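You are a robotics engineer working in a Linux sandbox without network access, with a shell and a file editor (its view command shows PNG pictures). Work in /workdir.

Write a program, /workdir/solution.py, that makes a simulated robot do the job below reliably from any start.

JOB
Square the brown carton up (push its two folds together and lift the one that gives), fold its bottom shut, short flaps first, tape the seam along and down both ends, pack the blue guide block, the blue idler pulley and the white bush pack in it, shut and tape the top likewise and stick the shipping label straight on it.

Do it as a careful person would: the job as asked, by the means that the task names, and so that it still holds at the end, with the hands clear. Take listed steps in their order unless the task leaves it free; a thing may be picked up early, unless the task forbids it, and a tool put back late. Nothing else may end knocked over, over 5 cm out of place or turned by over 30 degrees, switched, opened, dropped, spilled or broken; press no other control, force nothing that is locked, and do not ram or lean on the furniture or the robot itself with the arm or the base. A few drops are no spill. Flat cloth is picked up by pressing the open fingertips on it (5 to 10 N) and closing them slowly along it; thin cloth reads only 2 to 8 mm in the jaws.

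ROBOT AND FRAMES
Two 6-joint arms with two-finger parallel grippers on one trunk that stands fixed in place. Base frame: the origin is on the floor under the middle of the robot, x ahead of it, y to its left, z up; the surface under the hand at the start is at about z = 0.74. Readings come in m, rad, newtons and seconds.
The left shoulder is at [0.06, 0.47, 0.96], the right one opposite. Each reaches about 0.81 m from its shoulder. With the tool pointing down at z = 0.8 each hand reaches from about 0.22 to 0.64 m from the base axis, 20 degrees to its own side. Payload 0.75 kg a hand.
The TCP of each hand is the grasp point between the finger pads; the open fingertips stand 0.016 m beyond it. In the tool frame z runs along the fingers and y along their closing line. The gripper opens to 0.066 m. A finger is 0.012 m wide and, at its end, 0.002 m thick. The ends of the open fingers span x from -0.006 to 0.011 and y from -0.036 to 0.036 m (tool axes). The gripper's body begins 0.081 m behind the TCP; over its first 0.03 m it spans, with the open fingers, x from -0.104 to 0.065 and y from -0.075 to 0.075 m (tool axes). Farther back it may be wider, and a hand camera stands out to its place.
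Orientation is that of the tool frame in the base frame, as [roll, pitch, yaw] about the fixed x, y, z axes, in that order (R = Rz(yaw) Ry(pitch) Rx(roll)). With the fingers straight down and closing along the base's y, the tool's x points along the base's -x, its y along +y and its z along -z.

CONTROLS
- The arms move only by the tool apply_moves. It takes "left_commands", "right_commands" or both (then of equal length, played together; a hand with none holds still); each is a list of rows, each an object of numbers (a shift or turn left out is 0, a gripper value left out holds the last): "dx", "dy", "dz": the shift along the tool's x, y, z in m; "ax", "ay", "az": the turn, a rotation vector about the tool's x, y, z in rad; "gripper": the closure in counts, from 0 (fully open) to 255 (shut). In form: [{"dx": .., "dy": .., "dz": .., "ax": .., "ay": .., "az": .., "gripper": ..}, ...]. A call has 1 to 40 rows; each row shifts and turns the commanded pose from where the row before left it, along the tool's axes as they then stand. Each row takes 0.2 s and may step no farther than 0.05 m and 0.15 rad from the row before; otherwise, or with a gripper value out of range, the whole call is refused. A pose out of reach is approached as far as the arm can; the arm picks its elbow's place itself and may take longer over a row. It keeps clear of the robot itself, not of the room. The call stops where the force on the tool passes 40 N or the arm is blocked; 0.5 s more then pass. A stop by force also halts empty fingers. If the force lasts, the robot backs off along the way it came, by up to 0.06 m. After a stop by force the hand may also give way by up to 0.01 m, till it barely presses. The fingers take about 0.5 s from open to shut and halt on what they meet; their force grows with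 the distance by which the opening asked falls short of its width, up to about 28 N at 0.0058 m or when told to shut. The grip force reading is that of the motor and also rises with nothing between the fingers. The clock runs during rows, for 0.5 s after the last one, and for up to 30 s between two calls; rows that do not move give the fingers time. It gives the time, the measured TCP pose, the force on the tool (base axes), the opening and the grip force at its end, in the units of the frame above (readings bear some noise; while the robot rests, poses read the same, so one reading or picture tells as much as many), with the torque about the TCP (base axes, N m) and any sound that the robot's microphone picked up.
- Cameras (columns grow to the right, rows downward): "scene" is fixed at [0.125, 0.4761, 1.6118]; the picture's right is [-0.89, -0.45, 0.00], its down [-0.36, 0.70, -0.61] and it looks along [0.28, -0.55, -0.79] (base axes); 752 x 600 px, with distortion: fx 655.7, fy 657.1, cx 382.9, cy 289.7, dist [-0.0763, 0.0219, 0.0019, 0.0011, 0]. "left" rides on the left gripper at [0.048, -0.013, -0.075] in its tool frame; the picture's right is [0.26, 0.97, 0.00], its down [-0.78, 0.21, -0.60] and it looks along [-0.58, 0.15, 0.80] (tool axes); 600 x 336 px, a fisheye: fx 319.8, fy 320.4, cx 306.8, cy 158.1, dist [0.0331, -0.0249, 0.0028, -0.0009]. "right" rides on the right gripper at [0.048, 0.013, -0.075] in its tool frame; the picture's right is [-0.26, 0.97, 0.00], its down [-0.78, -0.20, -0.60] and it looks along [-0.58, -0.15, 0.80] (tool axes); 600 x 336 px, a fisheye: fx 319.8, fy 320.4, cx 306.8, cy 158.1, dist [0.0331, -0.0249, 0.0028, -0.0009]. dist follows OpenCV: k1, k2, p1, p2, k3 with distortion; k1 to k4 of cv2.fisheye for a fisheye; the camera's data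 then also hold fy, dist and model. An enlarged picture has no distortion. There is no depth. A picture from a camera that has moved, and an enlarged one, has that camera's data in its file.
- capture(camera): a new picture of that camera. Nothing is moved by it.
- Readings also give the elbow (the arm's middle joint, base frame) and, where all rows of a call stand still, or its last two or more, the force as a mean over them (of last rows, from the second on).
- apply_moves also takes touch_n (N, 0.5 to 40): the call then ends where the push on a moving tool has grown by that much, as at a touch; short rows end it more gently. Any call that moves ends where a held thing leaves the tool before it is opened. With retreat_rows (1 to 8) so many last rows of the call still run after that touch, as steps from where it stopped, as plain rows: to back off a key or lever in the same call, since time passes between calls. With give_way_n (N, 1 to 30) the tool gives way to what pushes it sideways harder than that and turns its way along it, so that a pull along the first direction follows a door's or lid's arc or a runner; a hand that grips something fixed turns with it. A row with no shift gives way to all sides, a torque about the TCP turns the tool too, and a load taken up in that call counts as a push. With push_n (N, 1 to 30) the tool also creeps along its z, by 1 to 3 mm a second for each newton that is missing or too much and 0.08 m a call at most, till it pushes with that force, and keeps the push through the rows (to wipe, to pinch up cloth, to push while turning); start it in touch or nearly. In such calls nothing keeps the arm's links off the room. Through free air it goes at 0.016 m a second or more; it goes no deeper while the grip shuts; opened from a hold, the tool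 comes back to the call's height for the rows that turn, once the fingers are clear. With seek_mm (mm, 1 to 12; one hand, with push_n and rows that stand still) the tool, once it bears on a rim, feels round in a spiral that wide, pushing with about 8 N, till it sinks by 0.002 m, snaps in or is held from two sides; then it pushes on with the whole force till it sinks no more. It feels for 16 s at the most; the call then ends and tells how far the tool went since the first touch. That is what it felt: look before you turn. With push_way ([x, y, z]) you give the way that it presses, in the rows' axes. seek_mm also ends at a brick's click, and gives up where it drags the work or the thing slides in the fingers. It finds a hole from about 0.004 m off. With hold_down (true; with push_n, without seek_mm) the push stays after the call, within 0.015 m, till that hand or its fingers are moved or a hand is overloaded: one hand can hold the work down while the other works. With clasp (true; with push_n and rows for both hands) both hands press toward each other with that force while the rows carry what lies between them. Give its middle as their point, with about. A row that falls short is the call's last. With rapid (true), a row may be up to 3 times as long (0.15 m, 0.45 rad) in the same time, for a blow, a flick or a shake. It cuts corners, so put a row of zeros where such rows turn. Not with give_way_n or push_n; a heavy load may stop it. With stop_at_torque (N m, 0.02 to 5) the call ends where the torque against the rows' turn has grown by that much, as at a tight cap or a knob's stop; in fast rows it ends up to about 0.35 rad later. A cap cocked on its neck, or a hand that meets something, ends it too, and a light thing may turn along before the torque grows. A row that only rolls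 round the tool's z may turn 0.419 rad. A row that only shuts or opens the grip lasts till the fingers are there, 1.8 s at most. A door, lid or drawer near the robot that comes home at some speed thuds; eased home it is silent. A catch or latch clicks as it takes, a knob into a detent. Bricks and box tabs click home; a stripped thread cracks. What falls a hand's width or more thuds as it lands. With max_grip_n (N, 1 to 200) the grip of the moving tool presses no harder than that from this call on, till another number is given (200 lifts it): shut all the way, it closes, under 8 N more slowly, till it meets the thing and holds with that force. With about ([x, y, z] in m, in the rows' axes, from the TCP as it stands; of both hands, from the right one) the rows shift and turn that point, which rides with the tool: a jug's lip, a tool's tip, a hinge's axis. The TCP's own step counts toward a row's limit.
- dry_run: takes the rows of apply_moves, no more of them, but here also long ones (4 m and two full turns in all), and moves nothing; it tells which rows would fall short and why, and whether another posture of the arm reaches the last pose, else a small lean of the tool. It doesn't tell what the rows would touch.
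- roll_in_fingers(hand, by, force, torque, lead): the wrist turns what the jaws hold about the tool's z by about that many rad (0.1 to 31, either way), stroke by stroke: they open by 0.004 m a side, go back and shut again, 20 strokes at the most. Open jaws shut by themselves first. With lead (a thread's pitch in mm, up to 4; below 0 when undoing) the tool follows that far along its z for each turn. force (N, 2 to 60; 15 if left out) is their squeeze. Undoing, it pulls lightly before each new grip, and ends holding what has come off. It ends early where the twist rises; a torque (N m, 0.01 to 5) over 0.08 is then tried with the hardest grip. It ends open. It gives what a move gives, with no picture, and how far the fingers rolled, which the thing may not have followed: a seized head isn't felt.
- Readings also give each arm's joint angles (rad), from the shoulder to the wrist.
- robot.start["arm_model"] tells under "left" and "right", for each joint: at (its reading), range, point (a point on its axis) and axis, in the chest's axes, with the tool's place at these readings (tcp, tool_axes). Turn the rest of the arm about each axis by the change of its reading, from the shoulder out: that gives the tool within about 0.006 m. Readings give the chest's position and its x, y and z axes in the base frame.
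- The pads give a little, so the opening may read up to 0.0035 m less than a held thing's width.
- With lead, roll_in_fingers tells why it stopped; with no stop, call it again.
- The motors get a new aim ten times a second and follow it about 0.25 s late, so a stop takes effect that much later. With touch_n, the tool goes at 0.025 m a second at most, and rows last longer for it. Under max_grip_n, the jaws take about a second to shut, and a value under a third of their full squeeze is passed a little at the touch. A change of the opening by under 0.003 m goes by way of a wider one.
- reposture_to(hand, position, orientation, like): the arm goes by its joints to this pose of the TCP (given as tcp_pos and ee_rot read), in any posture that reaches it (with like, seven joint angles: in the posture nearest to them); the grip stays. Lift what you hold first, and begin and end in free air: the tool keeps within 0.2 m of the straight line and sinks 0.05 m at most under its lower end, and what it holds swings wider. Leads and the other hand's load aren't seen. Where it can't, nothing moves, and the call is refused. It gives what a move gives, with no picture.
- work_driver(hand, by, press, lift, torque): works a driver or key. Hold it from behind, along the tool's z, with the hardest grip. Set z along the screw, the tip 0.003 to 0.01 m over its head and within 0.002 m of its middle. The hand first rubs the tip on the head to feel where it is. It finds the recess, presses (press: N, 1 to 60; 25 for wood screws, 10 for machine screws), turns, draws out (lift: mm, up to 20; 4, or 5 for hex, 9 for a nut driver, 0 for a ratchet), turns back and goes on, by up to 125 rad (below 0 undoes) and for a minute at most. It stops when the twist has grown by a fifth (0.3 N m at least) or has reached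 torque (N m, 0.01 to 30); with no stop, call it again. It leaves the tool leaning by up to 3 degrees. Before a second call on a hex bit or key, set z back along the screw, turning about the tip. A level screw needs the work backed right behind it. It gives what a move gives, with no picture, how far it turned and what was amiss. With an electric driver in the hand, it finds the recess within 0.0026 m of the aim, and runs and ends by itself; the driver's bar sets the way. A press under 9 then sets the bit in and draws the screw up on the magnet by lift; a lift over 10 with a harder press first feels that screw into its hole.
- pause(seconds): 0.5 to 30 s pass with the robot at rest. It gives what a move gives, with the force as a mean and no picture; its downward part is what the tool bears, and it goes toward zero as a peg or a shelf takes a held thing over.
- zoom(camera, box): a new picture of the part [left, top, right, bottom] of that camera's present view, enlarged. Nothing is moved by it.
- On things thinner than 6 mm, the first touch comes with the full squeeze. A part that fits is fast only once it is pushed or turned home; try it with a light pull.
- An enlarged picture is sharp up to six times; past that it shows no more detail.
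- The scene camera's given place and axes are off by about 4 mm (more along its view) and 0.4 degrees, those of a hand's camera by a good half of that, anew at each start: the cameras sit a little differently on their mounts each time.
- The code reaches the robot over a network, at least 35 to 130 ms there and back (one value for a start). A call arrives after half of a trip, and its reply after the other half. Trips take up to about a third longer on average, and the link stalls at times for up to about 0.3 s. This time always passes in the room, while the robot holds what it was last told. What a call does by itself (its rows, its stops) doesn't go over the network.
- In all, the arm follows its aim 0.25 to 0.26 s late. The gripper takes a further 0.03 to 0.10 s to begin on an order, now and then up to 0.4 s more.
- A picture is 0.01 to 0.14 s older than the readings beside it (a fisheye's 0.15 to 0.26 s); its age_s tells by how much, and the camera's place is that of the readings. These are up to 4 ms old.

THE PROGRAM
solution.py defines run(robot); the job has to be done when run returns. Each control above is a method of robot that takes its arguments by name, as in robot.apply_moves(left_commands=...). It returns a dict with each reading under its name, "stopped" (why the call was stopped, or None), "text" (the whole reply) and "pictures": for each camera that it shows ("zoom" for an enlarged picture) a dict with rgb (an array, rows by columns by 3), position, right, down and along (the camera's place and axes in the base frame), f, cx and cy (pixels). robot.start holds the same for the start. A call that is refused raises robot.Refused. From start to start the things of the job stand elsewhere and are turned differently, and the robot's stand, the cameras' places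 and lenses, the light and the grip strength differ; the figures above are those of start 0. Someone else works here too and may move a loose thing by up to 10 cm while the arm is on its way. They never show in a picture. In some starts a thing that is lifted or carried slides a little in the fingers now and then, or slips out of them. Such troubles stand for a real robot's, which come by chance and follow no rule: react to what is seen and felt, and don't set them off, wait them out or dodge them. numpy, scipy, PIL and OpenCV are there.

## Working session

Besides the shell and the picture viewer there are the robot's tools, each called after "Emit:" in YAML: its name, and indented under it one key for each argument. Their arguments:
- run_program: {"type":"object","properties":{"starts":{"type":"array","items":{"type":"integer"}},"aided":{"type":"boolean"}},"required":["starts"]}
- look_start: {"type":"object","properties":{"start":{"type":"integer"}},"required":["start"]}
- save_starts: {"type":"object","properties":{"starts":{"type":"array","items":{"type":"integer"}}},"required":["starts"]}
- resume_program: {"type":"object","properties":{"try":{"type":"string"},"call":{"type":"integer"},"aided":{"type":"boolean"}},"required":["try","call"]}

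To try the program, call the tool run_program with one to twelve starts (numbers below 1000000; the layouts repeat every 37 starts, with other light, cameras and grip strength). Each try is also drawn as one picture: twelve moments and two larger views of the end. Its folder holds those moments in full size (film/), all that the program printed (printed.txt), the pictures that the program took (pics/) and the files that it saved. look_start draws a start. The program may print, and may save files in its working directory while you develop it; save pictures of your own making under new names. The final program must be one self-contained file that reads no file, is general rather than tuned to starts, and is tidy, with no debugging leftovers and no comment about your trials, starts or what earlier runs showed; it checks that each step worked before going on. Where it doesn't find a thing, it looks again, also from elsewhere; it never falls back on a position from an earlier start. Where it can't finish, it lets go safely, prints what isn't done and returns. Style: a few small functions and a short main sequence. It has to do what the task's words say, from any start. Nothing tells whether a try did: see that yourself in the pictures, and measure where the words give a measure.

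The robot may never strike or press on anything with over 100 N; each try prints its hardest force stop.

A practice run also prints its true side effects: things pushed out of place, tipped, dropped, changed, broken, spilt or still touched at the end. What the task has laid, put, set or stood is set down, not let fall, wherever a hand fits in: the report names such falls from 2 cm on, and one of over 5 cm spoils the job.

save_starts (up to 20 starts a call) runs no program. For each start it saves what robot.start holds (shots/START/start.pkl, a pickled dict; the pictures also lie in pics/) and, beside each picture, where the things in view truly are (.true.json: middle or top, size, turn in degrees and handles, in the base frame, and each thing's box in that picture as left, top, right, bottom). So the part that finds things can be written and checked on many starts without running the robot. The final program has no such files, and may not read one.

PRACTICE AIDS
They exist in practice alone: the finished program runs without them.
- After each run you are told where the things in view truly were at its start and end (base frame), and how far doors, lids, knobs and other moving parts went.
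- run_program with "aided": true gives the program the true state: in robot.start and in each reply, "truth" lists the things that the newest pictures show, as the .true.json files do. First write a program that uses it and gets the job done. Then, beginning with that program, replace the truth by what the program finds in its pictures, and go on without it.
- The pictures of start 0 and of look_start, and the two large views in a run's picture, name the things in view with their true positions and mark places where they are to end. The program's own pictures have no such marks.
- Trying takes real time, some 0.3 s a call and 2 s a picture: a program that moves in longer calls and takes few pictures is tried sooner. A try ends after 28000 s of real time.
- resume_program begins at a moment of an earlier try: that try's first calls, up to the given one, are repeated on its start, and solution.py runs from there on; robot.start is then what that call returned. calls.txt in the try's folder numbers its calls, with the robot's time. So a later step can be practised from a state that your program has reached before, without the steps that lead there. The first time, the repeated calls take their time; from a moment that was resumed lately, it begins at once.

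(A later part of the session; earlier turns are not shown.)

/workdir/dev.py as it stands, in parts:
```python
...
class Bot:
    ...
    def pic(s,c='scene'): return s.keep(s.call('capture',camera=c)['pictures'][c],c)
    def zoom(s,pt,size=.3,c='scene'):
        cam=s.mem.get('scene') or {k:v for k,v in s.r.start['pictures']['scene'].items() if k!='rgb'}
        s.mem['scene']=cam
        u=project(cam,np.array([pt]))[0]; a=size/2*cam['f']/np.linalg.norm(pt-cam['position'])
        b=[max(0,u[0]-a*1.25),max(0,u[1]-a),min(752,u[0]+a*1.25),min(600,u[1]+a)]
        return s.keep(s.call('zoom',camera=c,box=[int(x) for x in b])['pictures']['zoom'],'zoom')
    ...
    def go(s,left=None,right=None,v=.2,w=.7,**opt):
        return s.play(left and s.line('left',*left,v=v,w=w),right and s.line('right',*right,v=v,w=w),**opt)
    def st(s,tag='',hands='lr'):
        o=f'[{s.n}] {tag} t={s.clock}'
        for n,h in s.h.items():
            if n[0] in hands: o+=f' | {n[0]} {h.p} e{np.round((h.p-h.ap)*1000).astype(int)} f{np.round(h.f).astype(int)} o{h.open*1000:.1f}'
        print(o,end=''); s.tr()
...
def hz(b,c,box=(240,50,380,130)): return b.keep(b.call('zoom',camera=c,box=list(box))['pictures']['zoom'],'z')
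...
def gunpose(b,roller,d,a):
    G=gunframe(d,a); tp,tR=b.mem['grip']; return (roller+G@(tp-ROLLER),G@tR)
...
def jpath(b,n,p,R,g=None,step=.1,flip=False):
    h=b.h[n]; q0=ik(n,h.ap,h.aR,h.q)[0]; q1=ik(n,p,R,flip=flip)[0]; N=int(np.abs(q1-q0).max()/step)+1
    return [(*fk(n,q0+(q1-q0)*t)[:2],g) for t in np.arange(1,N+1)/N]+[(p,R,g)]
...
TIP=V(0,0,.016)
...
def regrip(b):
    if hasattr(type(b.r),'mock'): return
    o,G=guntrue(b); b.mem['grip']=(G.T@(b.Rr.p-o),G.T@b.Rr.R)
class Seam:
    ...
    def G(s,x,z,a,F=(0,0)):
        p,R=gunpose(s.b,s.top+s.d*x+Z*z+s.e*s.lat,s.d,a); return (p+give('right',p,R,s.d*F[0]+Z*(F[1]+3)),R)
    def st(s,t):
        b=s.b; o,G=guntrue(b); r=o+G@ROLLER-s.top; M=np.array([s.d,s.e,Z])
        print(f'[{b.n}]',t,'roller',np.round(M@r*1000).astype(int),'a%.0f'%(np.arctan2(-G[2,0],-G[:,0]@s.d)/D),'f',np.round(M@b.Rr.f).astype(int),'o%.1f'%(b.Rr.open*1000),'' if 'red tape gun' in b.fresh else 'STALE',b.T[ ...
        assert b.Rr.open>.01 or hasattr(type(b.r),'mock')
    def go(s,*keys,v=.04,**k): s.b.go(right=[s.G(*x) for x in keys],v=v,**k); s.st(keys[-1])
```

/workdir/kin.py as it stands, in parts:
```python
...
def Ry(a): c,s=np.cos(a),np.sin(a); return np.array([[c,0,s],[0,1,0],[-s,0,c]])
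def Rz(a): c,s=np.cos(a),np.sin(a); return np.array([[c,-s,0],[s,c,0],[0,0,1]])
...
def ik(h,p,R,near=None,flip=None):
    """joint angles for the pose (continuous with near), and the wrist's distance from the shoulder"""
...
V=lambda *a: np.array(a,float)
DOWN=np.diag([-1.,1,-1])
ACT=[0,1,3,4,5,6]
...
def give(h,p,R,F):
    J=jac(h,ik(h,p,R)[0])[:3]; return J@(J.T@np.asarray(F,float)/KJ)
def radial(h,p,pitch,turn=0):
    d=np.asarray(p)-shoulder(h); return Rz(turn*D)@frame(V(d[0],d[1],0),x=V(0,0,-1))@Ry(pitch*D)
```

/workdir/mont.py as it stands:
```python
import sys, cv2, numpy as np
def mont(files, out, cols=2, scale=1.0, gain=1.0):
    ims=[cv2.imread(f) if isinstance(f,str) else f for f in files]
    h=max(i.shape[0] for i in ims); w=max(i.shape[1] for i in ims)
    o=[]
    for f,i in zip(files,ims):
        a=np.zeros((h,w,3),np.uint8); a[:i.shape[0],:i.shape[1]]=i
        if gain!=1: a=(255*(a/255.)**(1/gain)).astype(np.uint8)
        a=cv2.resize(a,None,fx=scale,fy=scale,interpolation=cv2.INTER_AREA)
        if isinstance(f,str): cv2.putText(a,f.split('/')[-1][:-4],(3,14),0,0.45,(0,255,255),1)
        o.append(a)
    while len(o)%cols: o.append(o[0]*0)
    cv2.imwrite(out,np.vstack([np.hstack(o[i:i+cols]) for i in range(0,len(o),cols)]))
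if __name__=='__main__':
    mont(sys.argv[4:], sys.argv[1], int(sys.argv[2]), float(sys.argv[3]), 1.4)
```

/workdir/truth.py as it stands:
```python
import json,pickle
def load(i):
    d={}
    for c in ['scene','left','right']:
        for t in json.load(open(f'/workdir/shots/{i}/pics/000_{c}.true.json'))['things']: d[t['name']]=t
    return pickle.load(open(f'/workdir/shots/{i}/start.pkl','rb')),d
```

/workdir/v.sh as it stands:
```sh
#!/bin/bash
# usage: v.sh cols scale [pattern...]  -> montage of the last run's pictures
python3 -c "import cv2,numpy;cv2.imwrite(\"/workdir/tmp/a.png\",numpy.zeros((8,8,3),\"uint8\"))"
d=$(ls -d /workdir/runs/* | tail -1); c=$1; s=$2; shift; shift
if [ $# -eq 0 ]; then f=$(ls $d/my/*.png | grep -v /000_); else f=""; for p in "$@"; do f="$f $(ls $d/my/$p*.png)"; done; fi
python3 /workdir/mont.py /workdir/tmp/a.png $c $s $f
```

View /workdir/tmp/a.png

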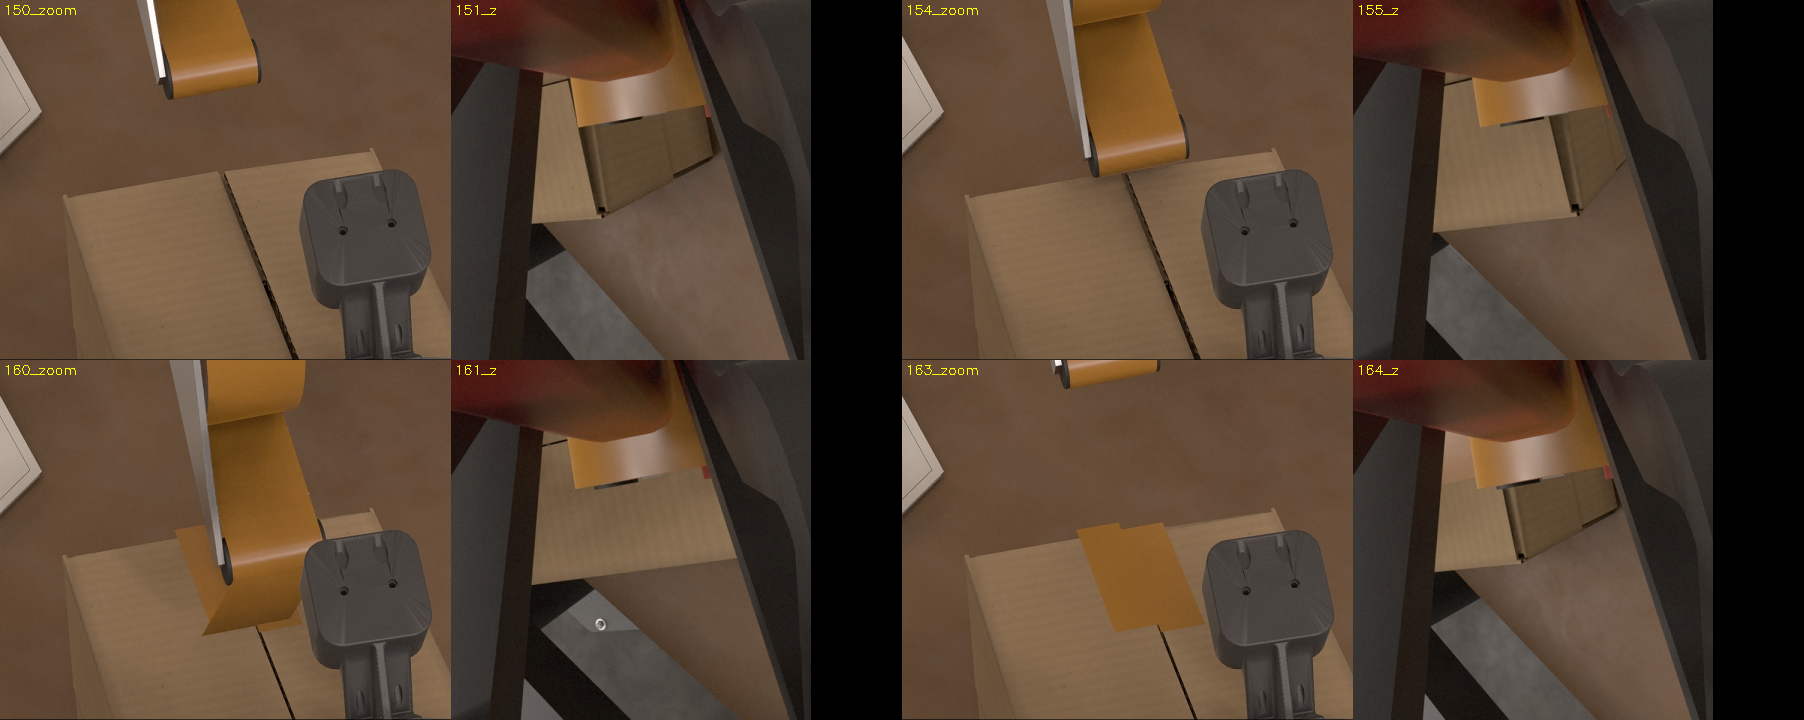

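```bash
cd /workdir
python3 - <<'E'
from truth import load
s,T=load(14)
print([ (k,v) for k,v in T.items() if 'leaf' in k or 'card' in k])
E
cat > solution.py <<'E'
import sys; sys.path.insert(0,'/workdir')
from dev import *
def run(robot):
    b=Bot(robot,('041_start14',139))
    top=V(.394,-.132,.9285); d=V(-.722,.692,0); S=Seam(b,top,d)
    def look(): b.zoom(top-d*.14,.25); hz(b,'right',(220,170,420,336))
    for a in (125,140,155,170):
        S.go((-.15,-.025,a)); S.go((-.136,-.025,a,(8,0)))
        if b.last.get('heard'): break
        S.go((-.136,-.012,a,(8,0)))
        if b.last.get('heard'): break
    look()
    S.go((-.136,0,a,(7,0)))
    S.go((-.136,.02,a,(5,0)))
    S.go((-.15,.04,a)); look(); b.pic()
E
python3 mock.py 041_start14 139
```

```text
[]mock ok
```

Emit:
resume_program:
  try: "041_start14"
  call: 139
  aided: true

```text
start 14: the program ran to its end; ended at 292 s after 19 calls; force stops 0; side effects: carton back bottom is still touched; carton front bottom is still touched; tape gun is still touched; picture: runs/043_start14/film.png
truly, at the start (base frame, m): brown carton middle [0.42, -0.065, 0.742], turned -90.0 degrees; blue guide block middle [0.345, 0.125, 0.754], turned -87.0 degrees; brown carton inside top [0.375, -0.065, 0.828], turned -90.0 degrees; blue idler pulley middle [0.286, 0.278, 0.753], turned -169.0 degrees; white bush pack middle [0.446, 0.267, 0.755], turned -21.0 degrees; shipping label middle [0.535, 0.17, 0.815], turned -90.0 degrees; brown carton left bottom flap middle [0.33, -0.03, 0.749], turned to 0.0 degrees (shut 90.0, open 0.0); brown carton front bottom flap middle [0.326, -0.065, 0.742], turned to 0.0 degrees (shut 90.0, open 0.0); brown carton left wall middle [0.42, -0.03, 0.749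], turned to 2.0 degrees (shut 90.0, open 0.0); brown carton back bottom flap middle [0.326, -0.235, 0.752], turned to 0.0 degrees (shut 90.0, open 0.0); label feeder middle [0.561, 0.17, 0.777], turned -90.0 degrees; brown carton back wall middle [0.42, -0.235, 0.752], turned to 178.0 degrees (shut 90.0, open 0.0); brown carton left top flap middle [0.51, -0.03, 0.749], turned to 0.0 degrees (shut 90.0, open 0.0); brown carton front top flap middle [0.514, -0.065, 0.742], turned to 0.0 degrees (shut 90.0, open 0.0); brown carton back top flap middle [0.514, -0.235, 0.752], turned to 0.0 degrees (shut 90.0, open 0.0)
truly, at the end (base frame, m): brown carton middle [0.335, -0.193, 0.876], turned -44.0 degrees; blue guide block middle [0.345, 0.125, 0.754], turned -87.0 degrees; brown carton inside top [0.395, -0.131, 0.921], turned -44.0 degrees; blue idler pulley middle [0.286, 0.278, 0.753], turned -169.0 degrees; white bush pack middle [0.446, 0.267, 0.755], turned -21.0 degrees; shipping label middle [0.535, 0.17, 0.815], turned -90.0 degrees; brown carton left bottom flap middle [0.339, -0.08, 0.923], turned to 90.1 degrees (shut 90.0, open 0.0); red tape gun middle [0.609, -0.338, 0.945], turned 136.0 degrees; brown carton left wall middle [0.309, -0.049, 0.876], turned to 87.7 degrees (shut 90.0, open 0.0); brown carton front bottom flap middle [0.365, -0.162, 0.929], turned to 87.0 degrees (shut 90.0, open 0.0); brown carton back bottom flap middle [0.43, -0.104, 0.927], turned to 90.3 degrees (shut 90.0, open 0.0); brown carton back wall middle [0.459, -0.072, 0.876], turned to 92.3 degrees (shut 90.0, open 0.0); brown carton left top flap middle [0.309, -0.049, 0.786], turned to -0.0 degrees (shut 90.0, open 0.0); brown carton right bottom flap middle [0.455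, -0.186, 0.923], turned to 90.0 degrees (shut 90.0, open 0.0); brown carton back top flap middle [0.459, -0.073, 0.783], turned to 1.8 degrees (shut 90.0, open 0.0); brown carton right wall middle [0.486, -0.217, 0.876], turned to 87.7 degrees (shut 90.0, open 0.0)
truly, parts that move: brown carton left bottom flap turns from 90 (shut) to 0 (open) degrees: 0 at the start, 0 to 90.1 on the way, 90.1 at the end; brown carton front bottom flap turns from 90 (shut) to 0 (open) degrees: 0 at the start, 0 to 87 on the way, 87 at the end; brown carton left wall turns from 90 (shut) to 0 (open) degrees: 2 at the start, 2 to 87.7 on the way, 87.7 at the end; brown carton back bottom flap turns from 90 (shut) to 0 (open) degrees: 0 at the start, 0 to 90.3 on the way, 90.3 at the end; brown carton back wall turns from 90 (shut) to 0 (open) degrees: 178 at the start, 92.3 to 178 on the way, 92.3 at the end; brown carton left top flap turns from 90 (shut) to 0 (open) degrees: 0 at the start, 0 to 0 on the way, -0 at the end; brown carton front top flap turns from 90 (shut) to 0 (open) degrees: 0 at the start, 0 to 0.6 on the way, 0.3 at the end; brown carton back top flap turns from 90 (shut) to 0 (open) degrees: 0 at the start, 0 to 1.8 on the way, 1.8 at the end
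[140] (-0.15, -0.025, 125) roller [-161    4  -30] a123 f [ 3  3 -6] o21.7  [0.335, -0.194, 0.876] [87, 90, 1, 2]
[141] (-0.136, -0.025, 125, (8, 0)) roller [-143   -6  -46] a122 f [-7 -3 -4] o21.7  [0.335, -0.194, 0.876] [87, 90, 1, 2]
[142] (-0.136, -0.012, 125, (8, 0)) roller [-143   -3  -39] a121 f [-3 -1 -7] o21.7  [0.335, -0.194, 0.876] [87, 90, 1, 2]
[143] (-0.15, -0.025, 140) roller [-165    4  -35] a137 f [ 4  3 -4] o21.7  [0.335, -0.194, 0.876] [87, 90, 1, 2]
[144] (-0.136, -0.025, 140, (8, 0)) roller [-144   -4  -50] a136 f [-9 -4 -5] o21.7  [0.335, -0.194, 0.876] [87, 90, 0, 2]
[145] (-0.136, -0.012, 140, (8, 0)) roller [-142   -6  -41] a136 f [-4 -1 -7] o21.7  [0.335, -0.194, 0.876] [87, 90, 0, 2]
  ! call 146 None {'heard': 'rip'}
[146] (-0.15, -0.025, 155) roller [-163    3  -34] a151 f [ 6  4 -4] o21.7  [0.335, -0.194, 0.876] [87, 90, 0, 2]
[147] (-0.136, -0.025, 155, (8, 0)) roller [-143   -7  -50] a151 f [-12  -4  -6] o21.7  [0.335, -0.194, 0.876] [87, 90, 0, 2]
[148] (-0.136, -0.012, 155, (8, 0)) roller [-144   -7  -44] a150 f [-8 -1 -7] o21.7  [0.335, -0.194, 0.876] [87, 90, 0, 2]
  ! call 149 None {'heard': 'rip'}
[149] (-0.15, -0.025, 170) roller [-161    1  -39] a165 f [ 6  4 -2] o21.7  [0.335, -0.194, 0.876] [87, 90, 0, 2]
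  ! call 150 None {'heard': 'rip'}
[150] (-0.136, -0.025, 170, (8, 0)) roller [-143   -7  -49] a167 f [-13  -4  -6] o21.7  [0.335, -0.194, 0.876] [87, 90, 0, 2]
  ! call 153 None {'heard': 'rip'}
[153] (-0.136, 0, 170, (7, 0)) roller [-143   -7  -32] a166 f [-9 -3 -8] o21.7  [0.335, -0.193, 0.876] [87, 90, 0, 2]
  ! call 154 None {'heard': 'rip'}
[154] (-0.136, 0.02, 170, (5, 0)) roller [-143   -5   -8] a167 f [-5 -1 -7] o21.7  [0.335, -0.193, 0.876] [87, 90, 0, 2]
[155] (-0.15, 0.04, 170) roller [-152    0   28] a166 f [ 6  4 -3] o21.7  [0.335, -0.193, 0.876] [87, 90, 0, 2]
```

```bash
cd /workdir && ./v.sh 3 .6
```

```text
(no output)
```

View /workdir/tmp/a.png

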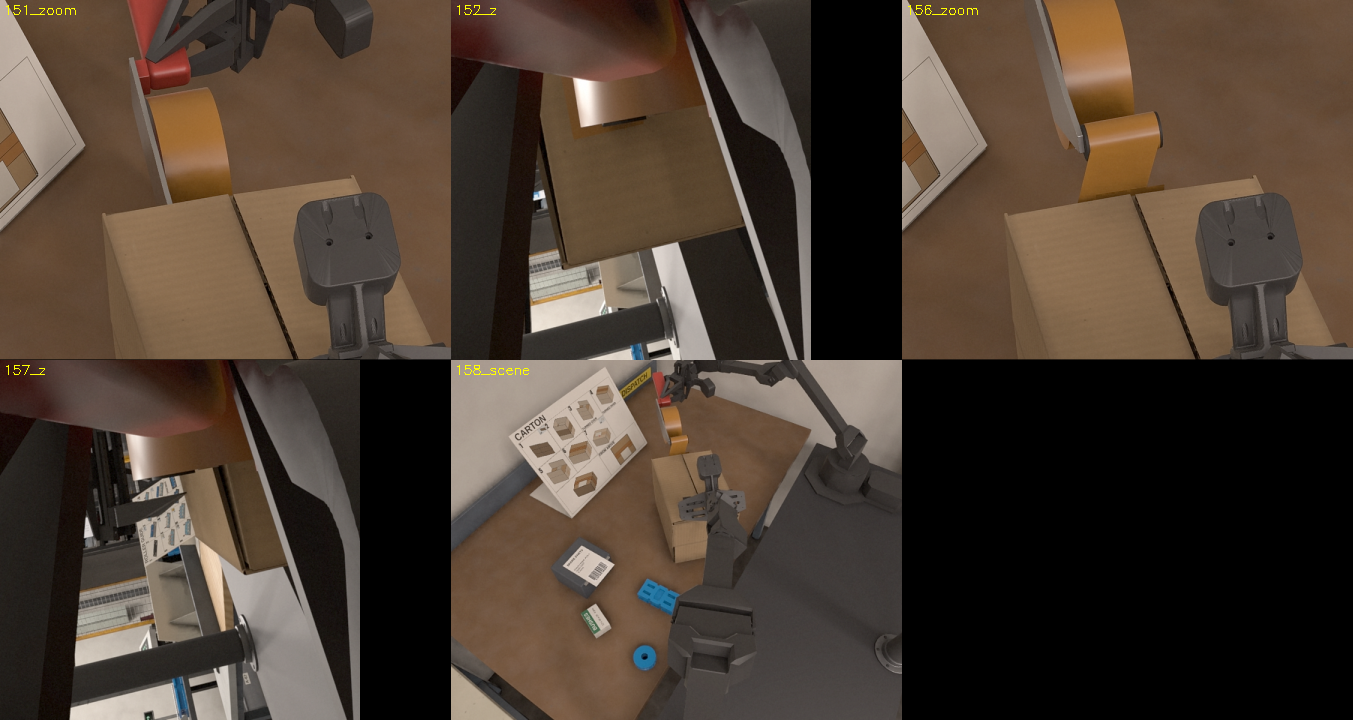

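```bash
cd /workdir
cat > solution.py <<'E'
import sys; sys.path.insert(0,'/workdir')
from dev import *
def run(robot):
    b=Bot(robot,('041_start14',138))
    top=V(.394,-.132,.9285); d=V(-.722,.692,0); S=Seam(b,top,d); e=S.e
    def look(x=0): b.zoom(top+d*x,.35)
    S.go((-.21,.08,130),v=.1)
    b.go(right=jpath(b,'right',*S.G(-.21,.08,130),flip=True,step=.12)); print(b.Rr.q)
    S.go((-.18,-.02,155),v=.1); regrip(b)
    S.go((-.15,-.025,152),(-.143,-.025,152,(6,0)))
    S.go((-.143,.018,150,(5,0)))
    S.go((-.137,.03,135,(4,0)),(-.12,.03,120,(3,-3)),(-.1,.02,105,(3,-3)))
    S.go((-.04,.02,100,(3,-3))); look()
    RL=radial('left',top,50,-25); p=top-e*.07-d*.02-RL@TIP
    b.go(left=[(b.L.p+Z*.05,),((.42,.25,1.05),RL,0)])
    S.go((.04,.02,80,(3,-3)))
    S.go((.11,.02,60,(3,-3))); look(); print(b.Rr.q)
    b.go(left=[(p+V(.03,.05,.06),),(p+Z*.02,),(p+give('left',p,RL,-10*Z),None,None,.05)]); b.pic()
E
python3 mock.py 041_start14 138 v | grep -v roller
```

```text
[7]Exception('ik right [ 0.646 -0.378  1.135] [-0.138  0.903  0.     0.201  1.043  1.678  2.878] 0.607')
```

```bash
cd /workdir && cat > tmp/sw.py <<'E'
import sys; sys.path.insert(0,'/workdir')
from dev import *
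class B: mem={'grip':(V(-.079,-.027,-.006),Ry(-40*D)@DOWN)}
for top,psi in ((V(.394,-.132,.9285),44),(V(.38,-.13,.9285),60),(V(.38,-.13,.845),60)):
  d=Rz(-psi*D)@-X; print(top,psi); q=None
  for s,z,a in ((-.17,-.05,150),(-.143,.02,150),(-.12,.03,120),(-.1,.02,100),(0,.02,85),(.1,.02,70),(.14,.02,40),(.14,-.05,15),(.14,-.05,60)):
    p,R=gunpose(B,top+d*s+Z*z,d,a); q,r=ik('right',p,R,q); print(s,a,p.round(2),q[ACT].round(1),round(r,3),(p-R[:,2]*.2).round(2))
E
python3 tmp/sw.py
```

```text
[ 0.394 -0.132  0.928] 44
-0.17 150 [ 0.65 -0.37  0.95] [-0.2  0.9  0.9  1.3  1.5  2.5] 0.569 [ 0.62 -0.56  1.01]
-0.143 150 [ 0.63 -0.35  1.02] [-0.1  0.8  1.   1.3  1.5  2.6] 0.558 [ 0.6  -0.54  1.08]
-0.12 120 [ 0.57 -0.29  1.1 ] [0.  0.3 1.3 0.9 1.2 2.4] 0.518 [ 0.51 -0.45  1.22]
-0.1 100 [ 0.51 -0.24  1.13] [0.3 0.1 1.5 0.7 0.9 2.5] 0.479 [ 0.42 -0.37  1.25]
0 85 [ 0.41 -0.14  1.14] [ 0.8 -0.1  1.7 -0.1  0.7  3.1] 0.448 [ 0.29 -0.24  1.26]
0.1 70 [ 0.3  -0.03  1.13] [ 1.3  0.   1.5 -0.7  1.   3.7] 0.474 [ 0.16 -0.11  1.25]
0.14 40 [0.21 0.06 1.09] [ 1.6  0.5  1.2 -1.2  1.4  3.7] 0.529 [0.03 0.01 1.17]
0.14 15 [0.17 0.09 0.96] [ 1.7  0.9  1.1 -1.4  1.5  3.8] 0.542 [-0.02  0.07  0.99]
0.14 60 [0.25 0.02 1.05] [ 1.5  0.2  1.6 -1.   1.   4. ] 0.47 [ 0.1  -0.05  1.17]
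[ 0.38  -0.13   0.928] 60
-0.17 150 [ 0.56 -0.43  0.95] [-0.3  0.5  1.7  1.4  1.3  2.1] 0.444 [ 0.48 -0.6   1.01]
-0.143 150 [ 0.54 -0.4   1.02] [-0.3  0.3  1.7  1.4  1.3  2.3] 0.438 [ 0.47 -0.58  1.08]
-0.12 120 [ 0.5  -0.33  1.1 ] [ 0.  -0.   1.8  0.9  0.9  2.5] 0.429 [ 0.4  -0.47  1.22]
-0.1 100 [ 0.47 -0.27  1.13] [ 0.4 -0.2  1.8  0.4  0.7  2.9] 0.422 [ 0.34 -0.36  1.25]
0 85 [ 0.39 -0.14  1.14] [ 0.9 -0.1  1.7 -0.5  0.8  3.7] 0.447 [ 0.25 -0.21  1.26]
0.1 70 [ 0.32 -0.01  1.13] [ 1.3  0.3  1.2 -0.8  1.2  3.9] 0.524 [ 0.16 -0.05  1.25]
0.14 40 [0.25 0.1  1.09] [ 1.6  1.   0.2 -1.2  1.7  3.4] 0.618 [0.07 0.11 1.17]
0.14 15 [0.23 0.14 0.96] [ 1.6  1.3  0.2 -1.4  1.8  3.3] 0.645 [0.03 0.17 0.99]
0.14 60 [0.28 0.05 1.05] [ 1.5  0.5  1.1 -1.   1.3  4. ] 0.545 [0.12 0.03 1.17]
[ 0.38  -0.13   0.845] 60
-0.17 150 [ 0.56 -0.43  0.86] [-0.3  0.7  1.7  1.4  1.3  1.9] 0.442 [ 0.48 -0.6   0.93]
-0.143 150 [ 0.54 -0.4   0.93] [-0.3  0.5  1.8  1.4  1.2  2.1] 0.423 [ 0.47 -0.58  1.  ]
-0.12 120 [ 0.5  -0.33  1.02] [0.  0.  2.  1.2 0.8 2.2] 0.385 [ 0.4  -0.47  1.13]
-0.1 100 [ 0.47 -0.27  1.04] [ 0.4 -0.1  2.   0.6  0.4  2.6] 0.369 [ 0.34 -0.36  1.17]
0 85 [ 0.39 -0.14  1.05] [ 0.9 -0.1  1.9 -0.7  0.6  4. ] 0.395 [ 0.25 -0.21  1.18]
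0.1 70 [ 0.32 -0.01  1.05] [ 1.3  0.3  1.5 -0.9  1.1  4.1] 0.483 [ 0.16 -0.05  1.17]
0.14 40 [0.25 0.1  1.01] [ 1.6  1.   0.6 -1.1  1.6  3.7] 0.594 [0.07 0.11 1.09]
0.14 15 [0.23 0.14 0.87] [ 1.6  1.5  0.2 -1.4  1.7  3.5] 0.647 [0.03 0.17 0.91]
0.14 60 [0.28 0.05 0.97] [ 1.5  0.6  1.3 -1.   1.2  4.2] 0.519 [0.12 0.03 1.08]
```

```bash
cd /workdir
cat > solution.py <<'E'
import sys; sys.path.insert(0,'/workdir')
from dev import *
def run(robot):
    b=Bot(robot,('042_start14',164))
    top=V(.394,-.132,.9285); d=V(-.722,.692,0); S=Seam(b,top,d); e=S.e
    def look(x=0): b.zoom(top+d*x,.35)
    RL=radial('left',top,45,-35); p=top-e*.065-d*.03-RL@TIP
    b.go(left=[(b.L.p+Z*.05,),((.5,.25,1.05),RL,0)],right=[S.G(-.12,.1,105)])
    b.go(right=jpath(b,'right',*S.G(-.03,.09,70),step=.1)); print(b.Rr.q); b.pic(); regrip(b)
    S.go((-.03,.05,70)); regrip(b)
    S.go((-.03,.02,70,(0,-3)))
    S.go((.04,.02,70,(3,-3)))
    S.go((.11,.02,70,(3,-3))); look(); print(b.Rr.q)
    b.go(left=[(p+V(.03,.05,.06),),(p+Z*.02,),(p+give('left',p,RL,-10*Z),None,None,.05)]); b.pic()
    S.go((.15,.02,60,(3,0))); look(.1)
    S.go((.15,-.04,45)); look(.1)
E
python3 mock.py 042_start14 164
```

```text
[9]Exception('ik right [ 0.389 -0.132  1.208] [ 0.94  -0.109  0.     1.474 -0.43   0.932 -3.061] 0.487')
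```

```bash
cd /workdir && sed -i 's/(-.03,.09,70)/(-.0,.08,70)/; s/(-.03,.05,70)/(-.0,.05,70)/; s/(-.03,.02,70/(-.01,.02,70/' solution.py; python3 mock.py 042_start14 164
```

```text
[14]Exception('ik left [ 0.492 -0.045  1.   ] [ 0.697  1.07   0.     0.201  0.637  1.401 -0.934] 0.610')
```

```bash
cd /workdir && sed -i "s/RL=radial('left',top,45,-35); p=top-e\*.065-d\*.03/RL=radial('left',top,40,-25); p=top-e*.06-d*.0/" solution.py; python3 mock.py 042_start14 164
```

```text
mock ok
```

Emit:
resume_program:
  try: "042_start14"
  call: 164
  aided: true

```text
start 14: the program ran to its end; ended at 325 s after 15 calls; force stops 0; side effects: carton back is still touched; tape gun is still touched; picture: runs/044_start14/film.png
truly, at the start (base frame, m): brown carton middle [0.42, -0.065, 0.742], turned -90.0 degrees; blue guide block middle [0.345, 0.125, 0.754], turned -87.0 degrees; brown carton inside top [0.375, -0.065, 0.828], turned -90.0 degrees; blue idler pulley middle [0.286, 0.278, 0.753], turned -169.0 degrees; white bush pack middle [0.446, 0.267, 0.755], turned -21.0 degrees; shipping label middle [0.535, 0.17, 0.815], turned -90.0 degrees; brown carton left bottom flap middle [0.33, -0.03, 0.749], turned to 0.0 degrees (shut 90.0, open 0.0); brown carton front bottom flap middle [0.326, -0.065, 0.742], turned to 0.0 degrees (shut 90.0, open 0.0); brown carton left wall middle [0.42, -0.03, 0.749], turned to 2.0 degrees (shut 90.0, open 0.0); brown carton back bottom flap middle [0.326, -0.235, 0.752], turned to 0.0 degrees (shut 90.0, open 0.0); label feeder middle [0.561, 0.17, 0.777], turned -90.0 degrees; brown carton back wall middle [0.42, -0.235, 0.752], turned to 178.0 degrees (shut 90.0, open 0.0); brown carton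 left top flap middle [0.51, -0.03, 0.749], turned to 0.0 degrees (shut 90.0, open 0.0); brown carton front top flap middle [0.514, -0.065, 0.742], turned to 0.0 degrees (shut 90.0, open 0.0); brown carton back top flap middle [0.514, -0.235, 0.752], turned to 0.0 degrees (shut 90.0, open 0.0)
truly, at the end (base frame, m): brown carton middle [0.324, -0.198, 0.876], turned -44.0 degrees; brown carton inside top [0.385, -0.136, 0.921], turned -44.0 degrees; blue idler pulley middle [0.286, 0.278, 0.753], turned -169.0 degrees; white bush pack middle [0.446, 0.267, 0.755], turned -21.0 degrees; shipping label middle [0.535, 0.17, 0.815], turned -90.0 degrees; brown carton back wall middle [0.45, -0.078, 0.876], turned to 92.3 degrees (shut 90.0, open 0.0); brown carton back bottom flap middle [0.42, -0.109, 0.927], turned to 90.2 degrees (shut 90.0, open 0.0); red tape gun middle [0.247, 0.013, 1.005], turned -45.0 degrees; brown carton back top flap middle [0.451, -0.078, 0.783], turned to -1.4 degrees (shut 90.0, open 0.0); brown carton left bottom flap middle [0.33, -0.084, 0.923], turned to 89.9 degrees (shut 90.0, open 0.0); brown carton right bottom flap middle [0.445, -0.192, 0.923], turned to 89.9 degrees (shut 90.0, open 0.0); brown carton left wall middle [0.3, -0.053, 0.876], turned to 87.7 degrees (shut 90.0, open 0.0); brown carton front bottom flap middle [0.354, -0.167, 0.927], turned to 90.1 degrees (shut 90.0, open 0.0); brown carton right wall middle [0.474, -0.223, 0.876], turned to 87.7 degrees (shut 90.0, open 0.0); brown carton left top flap middle [0.3, -0.053, 0.787], turned to -0.0 degrees (shut 90.0, open 0.0); brown carton front top flap middle [0.325, -0.197, 0.783], turned to 1.1 degrees (shut 90.0, open 0.0)
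truly, parts that move: brown carton left bottom flap turns from 90 (shut) to 0 (open) degrees: 0 at the start, 0 to 90.2 on the way, 89.9 at the end; brown carton front bottom flap turns from 90 (shut) to 0 (open) degrees: 0 at the start, 0 to 90.2 on the way, 90.1 at the end; brown carton left wall turns from 90 (shut) to 0 (open) degrees: 2 at the start, 2 to 87.7 on the way, 87.7 at the end; brown carton back bottom flap turns from 90 (shut) to 0 (open) degrees: 0 at the start, 0 to 90.3 on the way, 90.2 at the end; brown carton back wall turns from 90 (shut) to 0 (open) degrees: 178 at the start, 92.3 to 178 on the way, 92.3 at the end; brown carton left top flap turns from 90 (shut) to 0 (open) degrees: 0 at the start, 0 to 0 on the way, -0 at the end; brown carton front top flap turns from 90 (shut) to 0 (open) degrees: 0 at the start, 0 to 1.1 on the way, 1.1 at the end; brown carton back top flap turns from 90 (shut) to 0 (open) degrees: 0 at the start, -3.8 to 1.7 on the way, -1.4 at the end
[ 1.045 -0.044  0.     1.494 -0.557  0.962 -2.906]
[169] (-0.0, 0.05, 70) roller [-8 -1 35] a67 f [ 1 -4 -3] o21.7  [0.332, -0.189, 0.876] [90, 90, 0, 2]
  ! call 170 None {'heard': 'rip'}
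[170] (-0.01, 0.02, 70, (0, -3)) roller [-15  -3  16] a68 f [ 1 -3  6] o21.7  [0.332, -0.189, 0.876] [90, 90, 0, 2]
  ! call 171 None {'heard': 'rip, rip'}
[171] (0.04, 0.02, 70, (3, -3)) roller [29  1 17] a66 f [-2  3  1] o21.7  [0.332, -0.189, 0.876] [90, 90, 0, 2]
  ! call 172 None {'heard': 'rip, rip'}
[172] (0.11, 0.02, 70, (3, -3)) roller [94 -2 16] a65 f [-3  3  4] o21.7  [0.332, -0.189, 0.876] [90, 90, 0, 2]
[ 1.349  0.07   0.     1.548 -0.826  1.004 -2.519]
  ! call 176 None {'heard': 'rip'}
[176] (0.15, 0.02, 60, (3, 0)) roller [148   7   3] a58 f [-4  4 -6] o21.7  [0.324, -0.198, 0.876] [90, 90, 0, -1]
[178] (0.15, -0.04, 45) roller [139   1 -53] a43 f [-1  1 -4] o21.7  [0.324, -0.198, 0.876] [90, 90, 0, -1]
```

```bash
cd /workdir && ./v.sh 3 .65
```

```text
(no output)
```

View /workdir/tmp/a.png

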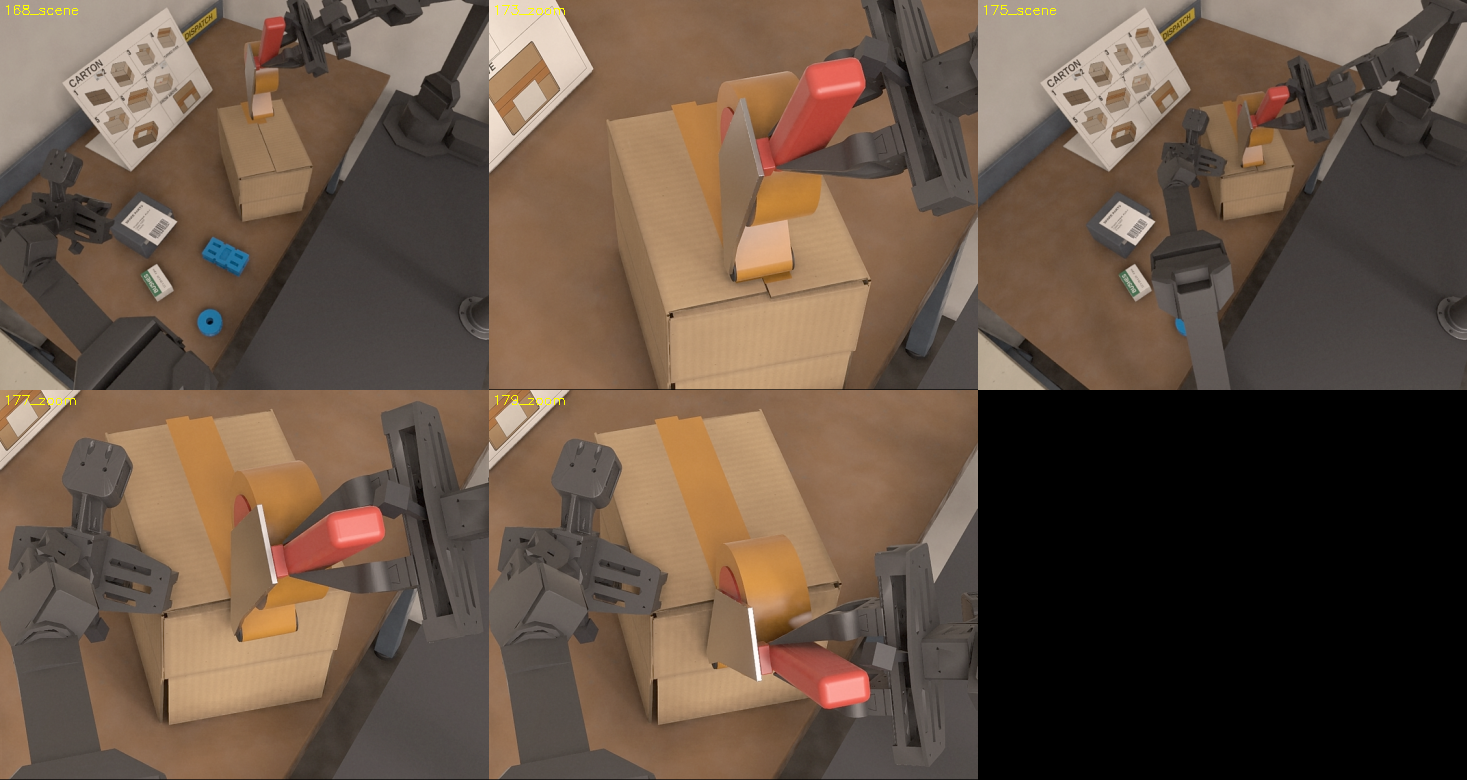

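```bash
cd /workdir
cat > solution.py <<'E'
import sys; sys.path.insert(0,'/workdir')
from dev import *
def run(robot):
    b=Bot(robot,('044_start14',179))
    top=V(.386,-.137,.9285); d=V(-.722,.692,0); S=Seam(b,top,d); e=S.e
    def look(x=0): b.zoom(top+d*x,.22)
    RL=radial('left',top,40,-25); p=top-e*.05-d*.0-RL@TIP
    b.go(left=[(b.L.ap-e*.015,),(p+Z*.03-e*.04,),(p+Z*.02,),(p+give('left',p,RL,-10*Z),None,None,.05)]); b.st('','l')
    for a in (45,35,25,15):
        S.go((.143,-.045,a,(-7,0)))
        if b.last.get('heard'): break
    look(.13); hz(b,'right',(220,170,420,336))
    for a in range(a+10,70,10):
        S.go((.143,-.045,a,(-3,0)))
        if 'snap' in b.last.get('heard',''): break
    look(.13)
    S.go((.17,-.045,a)); hz(b,'right',(220,170,420,336))
    S.lat=.07; S.go((.18,-.045,a)); look(.13)
E
python3 mock.py 044_start14 179
```

```text
mock ok
```

Emit:
resume_program:
  try: "044_start14"
  call: 179
  aided: true

```text
start 14: the program ran to its end; ended at 346 s after 17 calls; force stops 0; side effects: tape gun is still touched; picture: runs/045_start14/film.png
truly, at the start (base frame, m): brown carton middle [0.42, -0.065, 0.742], turned -90.0 degrees; blue guide block middle [0.345, 0.125, 0.754], turned -87.0 degrees; brown carton inside top [0.375, -0.065, 0.828], turned -90.0 degrees; blue idler pulley middle [0.286, 0.278, 0.753], turned -169.0 degrees; white bush pack middle [0.446, 0.267, 0.755], turned -21.0 degrees; shipping label middle [0.535, 0.17, 0.815], turned -90.0 degrees; brown carton left bottom flap middle [0.33, -0.03, 0.749], turned to 0.0 degrees (shut 90.0, open 0.0); brown carton front bottom flap middle [0.326, -0.065, 0.742], turned to 0.0 degrees (shut 90.0, open 0.0); brown carton left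 wall middle [0.42, -0.03, 0.749], turned to 2.0 degrees (shut 90.0, open 0.0); brown carton back bottom flap middle [0.326, -0.235, 0.752], turned to 0.0 degrees (shut 90.0, open 0.0); label feeder middle [0.561, 0.17, 0.777], turned -90.0 degrees; brown carton back wall middle [0.42, -0.235, 0.752], turned to 178.0 degrees (shut 90.0, open 0.0); brown carton left top flap middle [0.51, -0.03, 0.749], turned to 0.0 degrees (shut 90.0, open 0.0); brown carton front top flap middle [0.514, -0.065, 0.742], turned to 0.0 degrees (shut 90.0, open 0.0); brown carton back top flap middle [0.514, -0.235, 0.752], turned to 0.0 degrees (shut 90.0, open 0.0)
truly, at the end (base frame, m): brown carton middle [0.326, -0.234, 0.876], turned -45.0 degrees; brown carton inside top [0.388, -0.172, 0.921], turned -45.0 degrees; blue idler pulley middle [0.286, 0.278, 0.753], turned -169.0 degrees; white bush pack middle [0.446, 0.267, 0.755], turned -21.0 degrees; shipping label middle [0.535, 0.17, 0.815], turned -90.0 degrees; brown carton back wall middle [0.453, -0.115, 0.876], turned to 92.3 degrees (shut 90.0, open 0.0); red tape gun middle [0.205, -0.053, 1.009], turned -47.0 degrees; brown carton back bottom flap middle [0.423, -0.146, 0.927], turned to 90.1 degrees (shut 90.0, open 0.0); brown carton left bottom flap middle [0.333, -0.12, 0.923], turned to 89.8 degrees (shut 90.0, open 0.0); brown carton back top flap middle [0.454, -0.115, 0.783], turned to -1.2 degrees (shut 90.0, open 0.0); brown carton left wall middle [0.304, -0.089, 0.876], turned to 87.7 degrees (shut 90.0, open 0.0); brown carton front bottom flap middle [0.357, -0.203, 0.927], turned to 90.1 degrees (shut 90.0, open 0.0); brown carton left top flap middle [0.304, -0.089, 0.787], turned to -0.0 degrees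 (shut 90.0, open 0.0); brown carton front top flap middle [0.327, -0.233, 0.783], turned to 1.2 degrees (shut 90.0, open 0.0); label feeder middle [0.561, 0.17, 0.777], turned -90.0 degrees; leaflet middle [0.829, -0.17, 0.873], turned -90.0 degrees
truly, parts that move: brown carton left bottom flap turns from 90 (shut) to 0 (open) degrees: 0 at the start, 0 to 90.2 on the way, 89.8 at the end; brown carton front bottom flap turns from 90 (shut) to 0 (open) degrees: 0 at the start, 0 to 90.2 on the way, 90.1 at the end; brown carton left wall turns from 90 (shut) to 0 (open) degrees: 2 at the start, 2 to 87.7 on the way, 87.7 at the end; brown carton back bottom flap turns from 90 (shut) to 0 (open) degrees: 0 at the start, 0 to 90.3 on the way, 90.1 at the end; brown carton back wall turns from 90 (shut) to 0 (open) degrees: 178 at the start, 92.3 to 178 on the way, 92.3 at the end; brown carton left top flap turns from 90 (shut) to 0 (open) degrees: 0 at the start, 0 to 0 on the way, -0 at the end; brown carton front top flap turns from 90 (shut) to 0 (open) degrees: 0 at the start, 0 to 1.2 on the way, 1.2 at the end; brown carton back top flap turns from 90 (shut) to 0 (open) degrees: 0 at the start, -3.8 to 1.7 on the way, -1.2 at the end
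[180]  t=327.2 | l [ 0.42  -0.071  0.884] e[  3  14 -34] f[0 0 1] o0.0 || C[0.309, -0.216, 0.876] y-44 t90 bb=90 bt=-1 fb=90 lb=89 lw=87 rb=89 rw=87
[181] (0.143, -0.045, 45, (-7, 0)) roller [113  -6 -69] a43 f [ 5 -4 -6] o21.7  [0.323, -0.23, 0.876] [90, 90, 0, -1]
[182] (0.143, -0.045, 35, (-7, 0)) roller [110  -8 -63] a34 f [-4  3 -4] o21.7  [0.325, -0.232, 0.876] [90, 90, 0, -1]
[183] (0.143, -0.045, 25, (-7, 0)) roller [111 -10 -63] a24 f [-1  2 -3] o21.7  [0.325, -0.232, 0.876] [90, 90, 0, -1]
[184] (0.143, -0.045, 15, (-7, 0)) roller [111 -10 -64] a14 f [-4  3 -3] o21.7  [0.325, -0.233, 0.876] [90, 90, 0, -1]
[187] (0.143, -0.045, 25, (-3, 0)) roller [121  -4 -69] a22 f [ 5 -4 -6] o21.7  [0.325, -0.233, 0.876] [90, 90, 0, -1]
[188] (0.143, -0.045, 35, (-3, 0)) roller [123  -5 -68] a32 f [ 4 -4 -6] o21.7  [0.325, -0.233, 0.876] [90, 90, 0, -1]
[189] (0.143, -0.045, 45, (-3, 0)) roller [124  -3 -67] a42 f [ 4 -3 -5] o21.7  [0.325, -0.233, 0.876] [90, 90, 0, -1]
[190] (0.143, -0.045, 55, (-3, 0)) roller [122  -3 -65] a52 f [ 3 -4 -4] o21.7  [0.325, -0.233, 0.876] [90, 90, 0, -1]
[191] (0.143, -0.045, 65, (-3, 0)) roller [124  -4 -64] a62 f [ 4 -4 -4] o21.7  [0.326, -0.234, 0.876] [90, 90, 0, -1]
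[193] (0.17, -0.045, 65) roller [157   0 -58] a63 f [-3  4 -5] o21.7  [0.326, -0.234, 0.876] [90, 90, 0, -1]
  ! call 195 None {'heard': 'snap'}
[195] (0.18, -0.045, 65) roller [168  68 -63] a63 f [ 4 -4 -4] o21.7  [0.326, -0.234, 0.876] [90, 90, 0, -1]
```

```bash
cd /workdir && ./v.sh 3 .55
```

```text
(no output)
```

View /workdir/tmp/a.png

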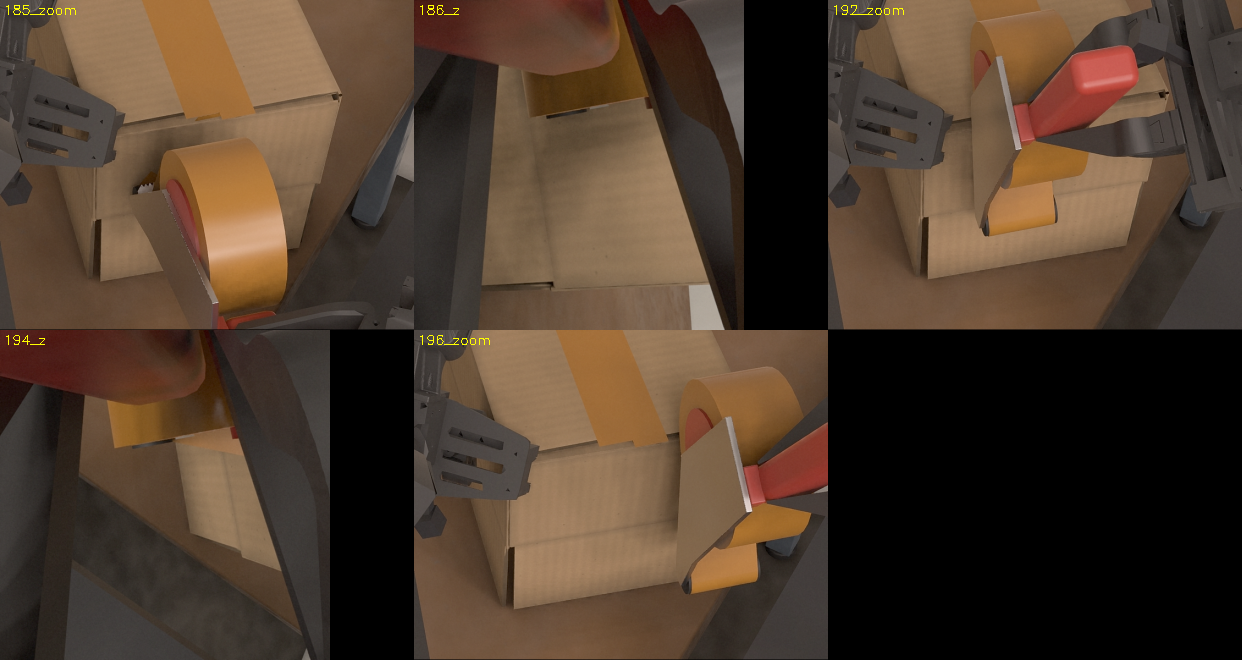

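```bash
cd /workdir && python3 - <<'E'
import pickle,numpy as np
from kin import *
st=pickle.load(open('runs/037_start14/state.pkl','rb'))
true=st[130]['hands']; s=pickle.load(open('runs/040_start14/state.pkl','rb'))
mine={'right':s[131]['hands']['right'][:2],'left':(V(0.3322,-0.0794,0.945),s[131]['hands']['left'][1])}
for r in ('040','041','042','043','044','045'):
    f=f'runs/{r}_start14/state.pkl'; s=pickle.load(open(f,'rb'))
    for n in s:
        if n>130:
            for h in mine:
                M=true[h][1]@mine[h][1].T; p,R,g=s[n]['hands'][h]; s[n]['hands'][h]=(true[h][0]+M@(p-mine[h][0]),M@R,g)
    pickle.dump(s,open(f,'wb'))
for n in (168,180,195): print([np.round(1000*(s[n]['meas'][h][0]-s[n]['hands'][h][0])) for h in mine])
E
sed -i 's/(b.L.ap-e\*.015,),(p+Z\*.03-e\*.04,)/(b.L.ap-e*.03,),(p+Z*.04-e*.06,)/' solution.py; python3 mock.py 044_start14 179
```

```text
[array([  0.,   4., -13.]), array([ 3., -1.,  2.])]
[array([-2., -1., -3.]), array([5., 0., 3.])]
[array([ -2.,   1., -10.]), array([ 4.,  2., -2.])]mock ok
```

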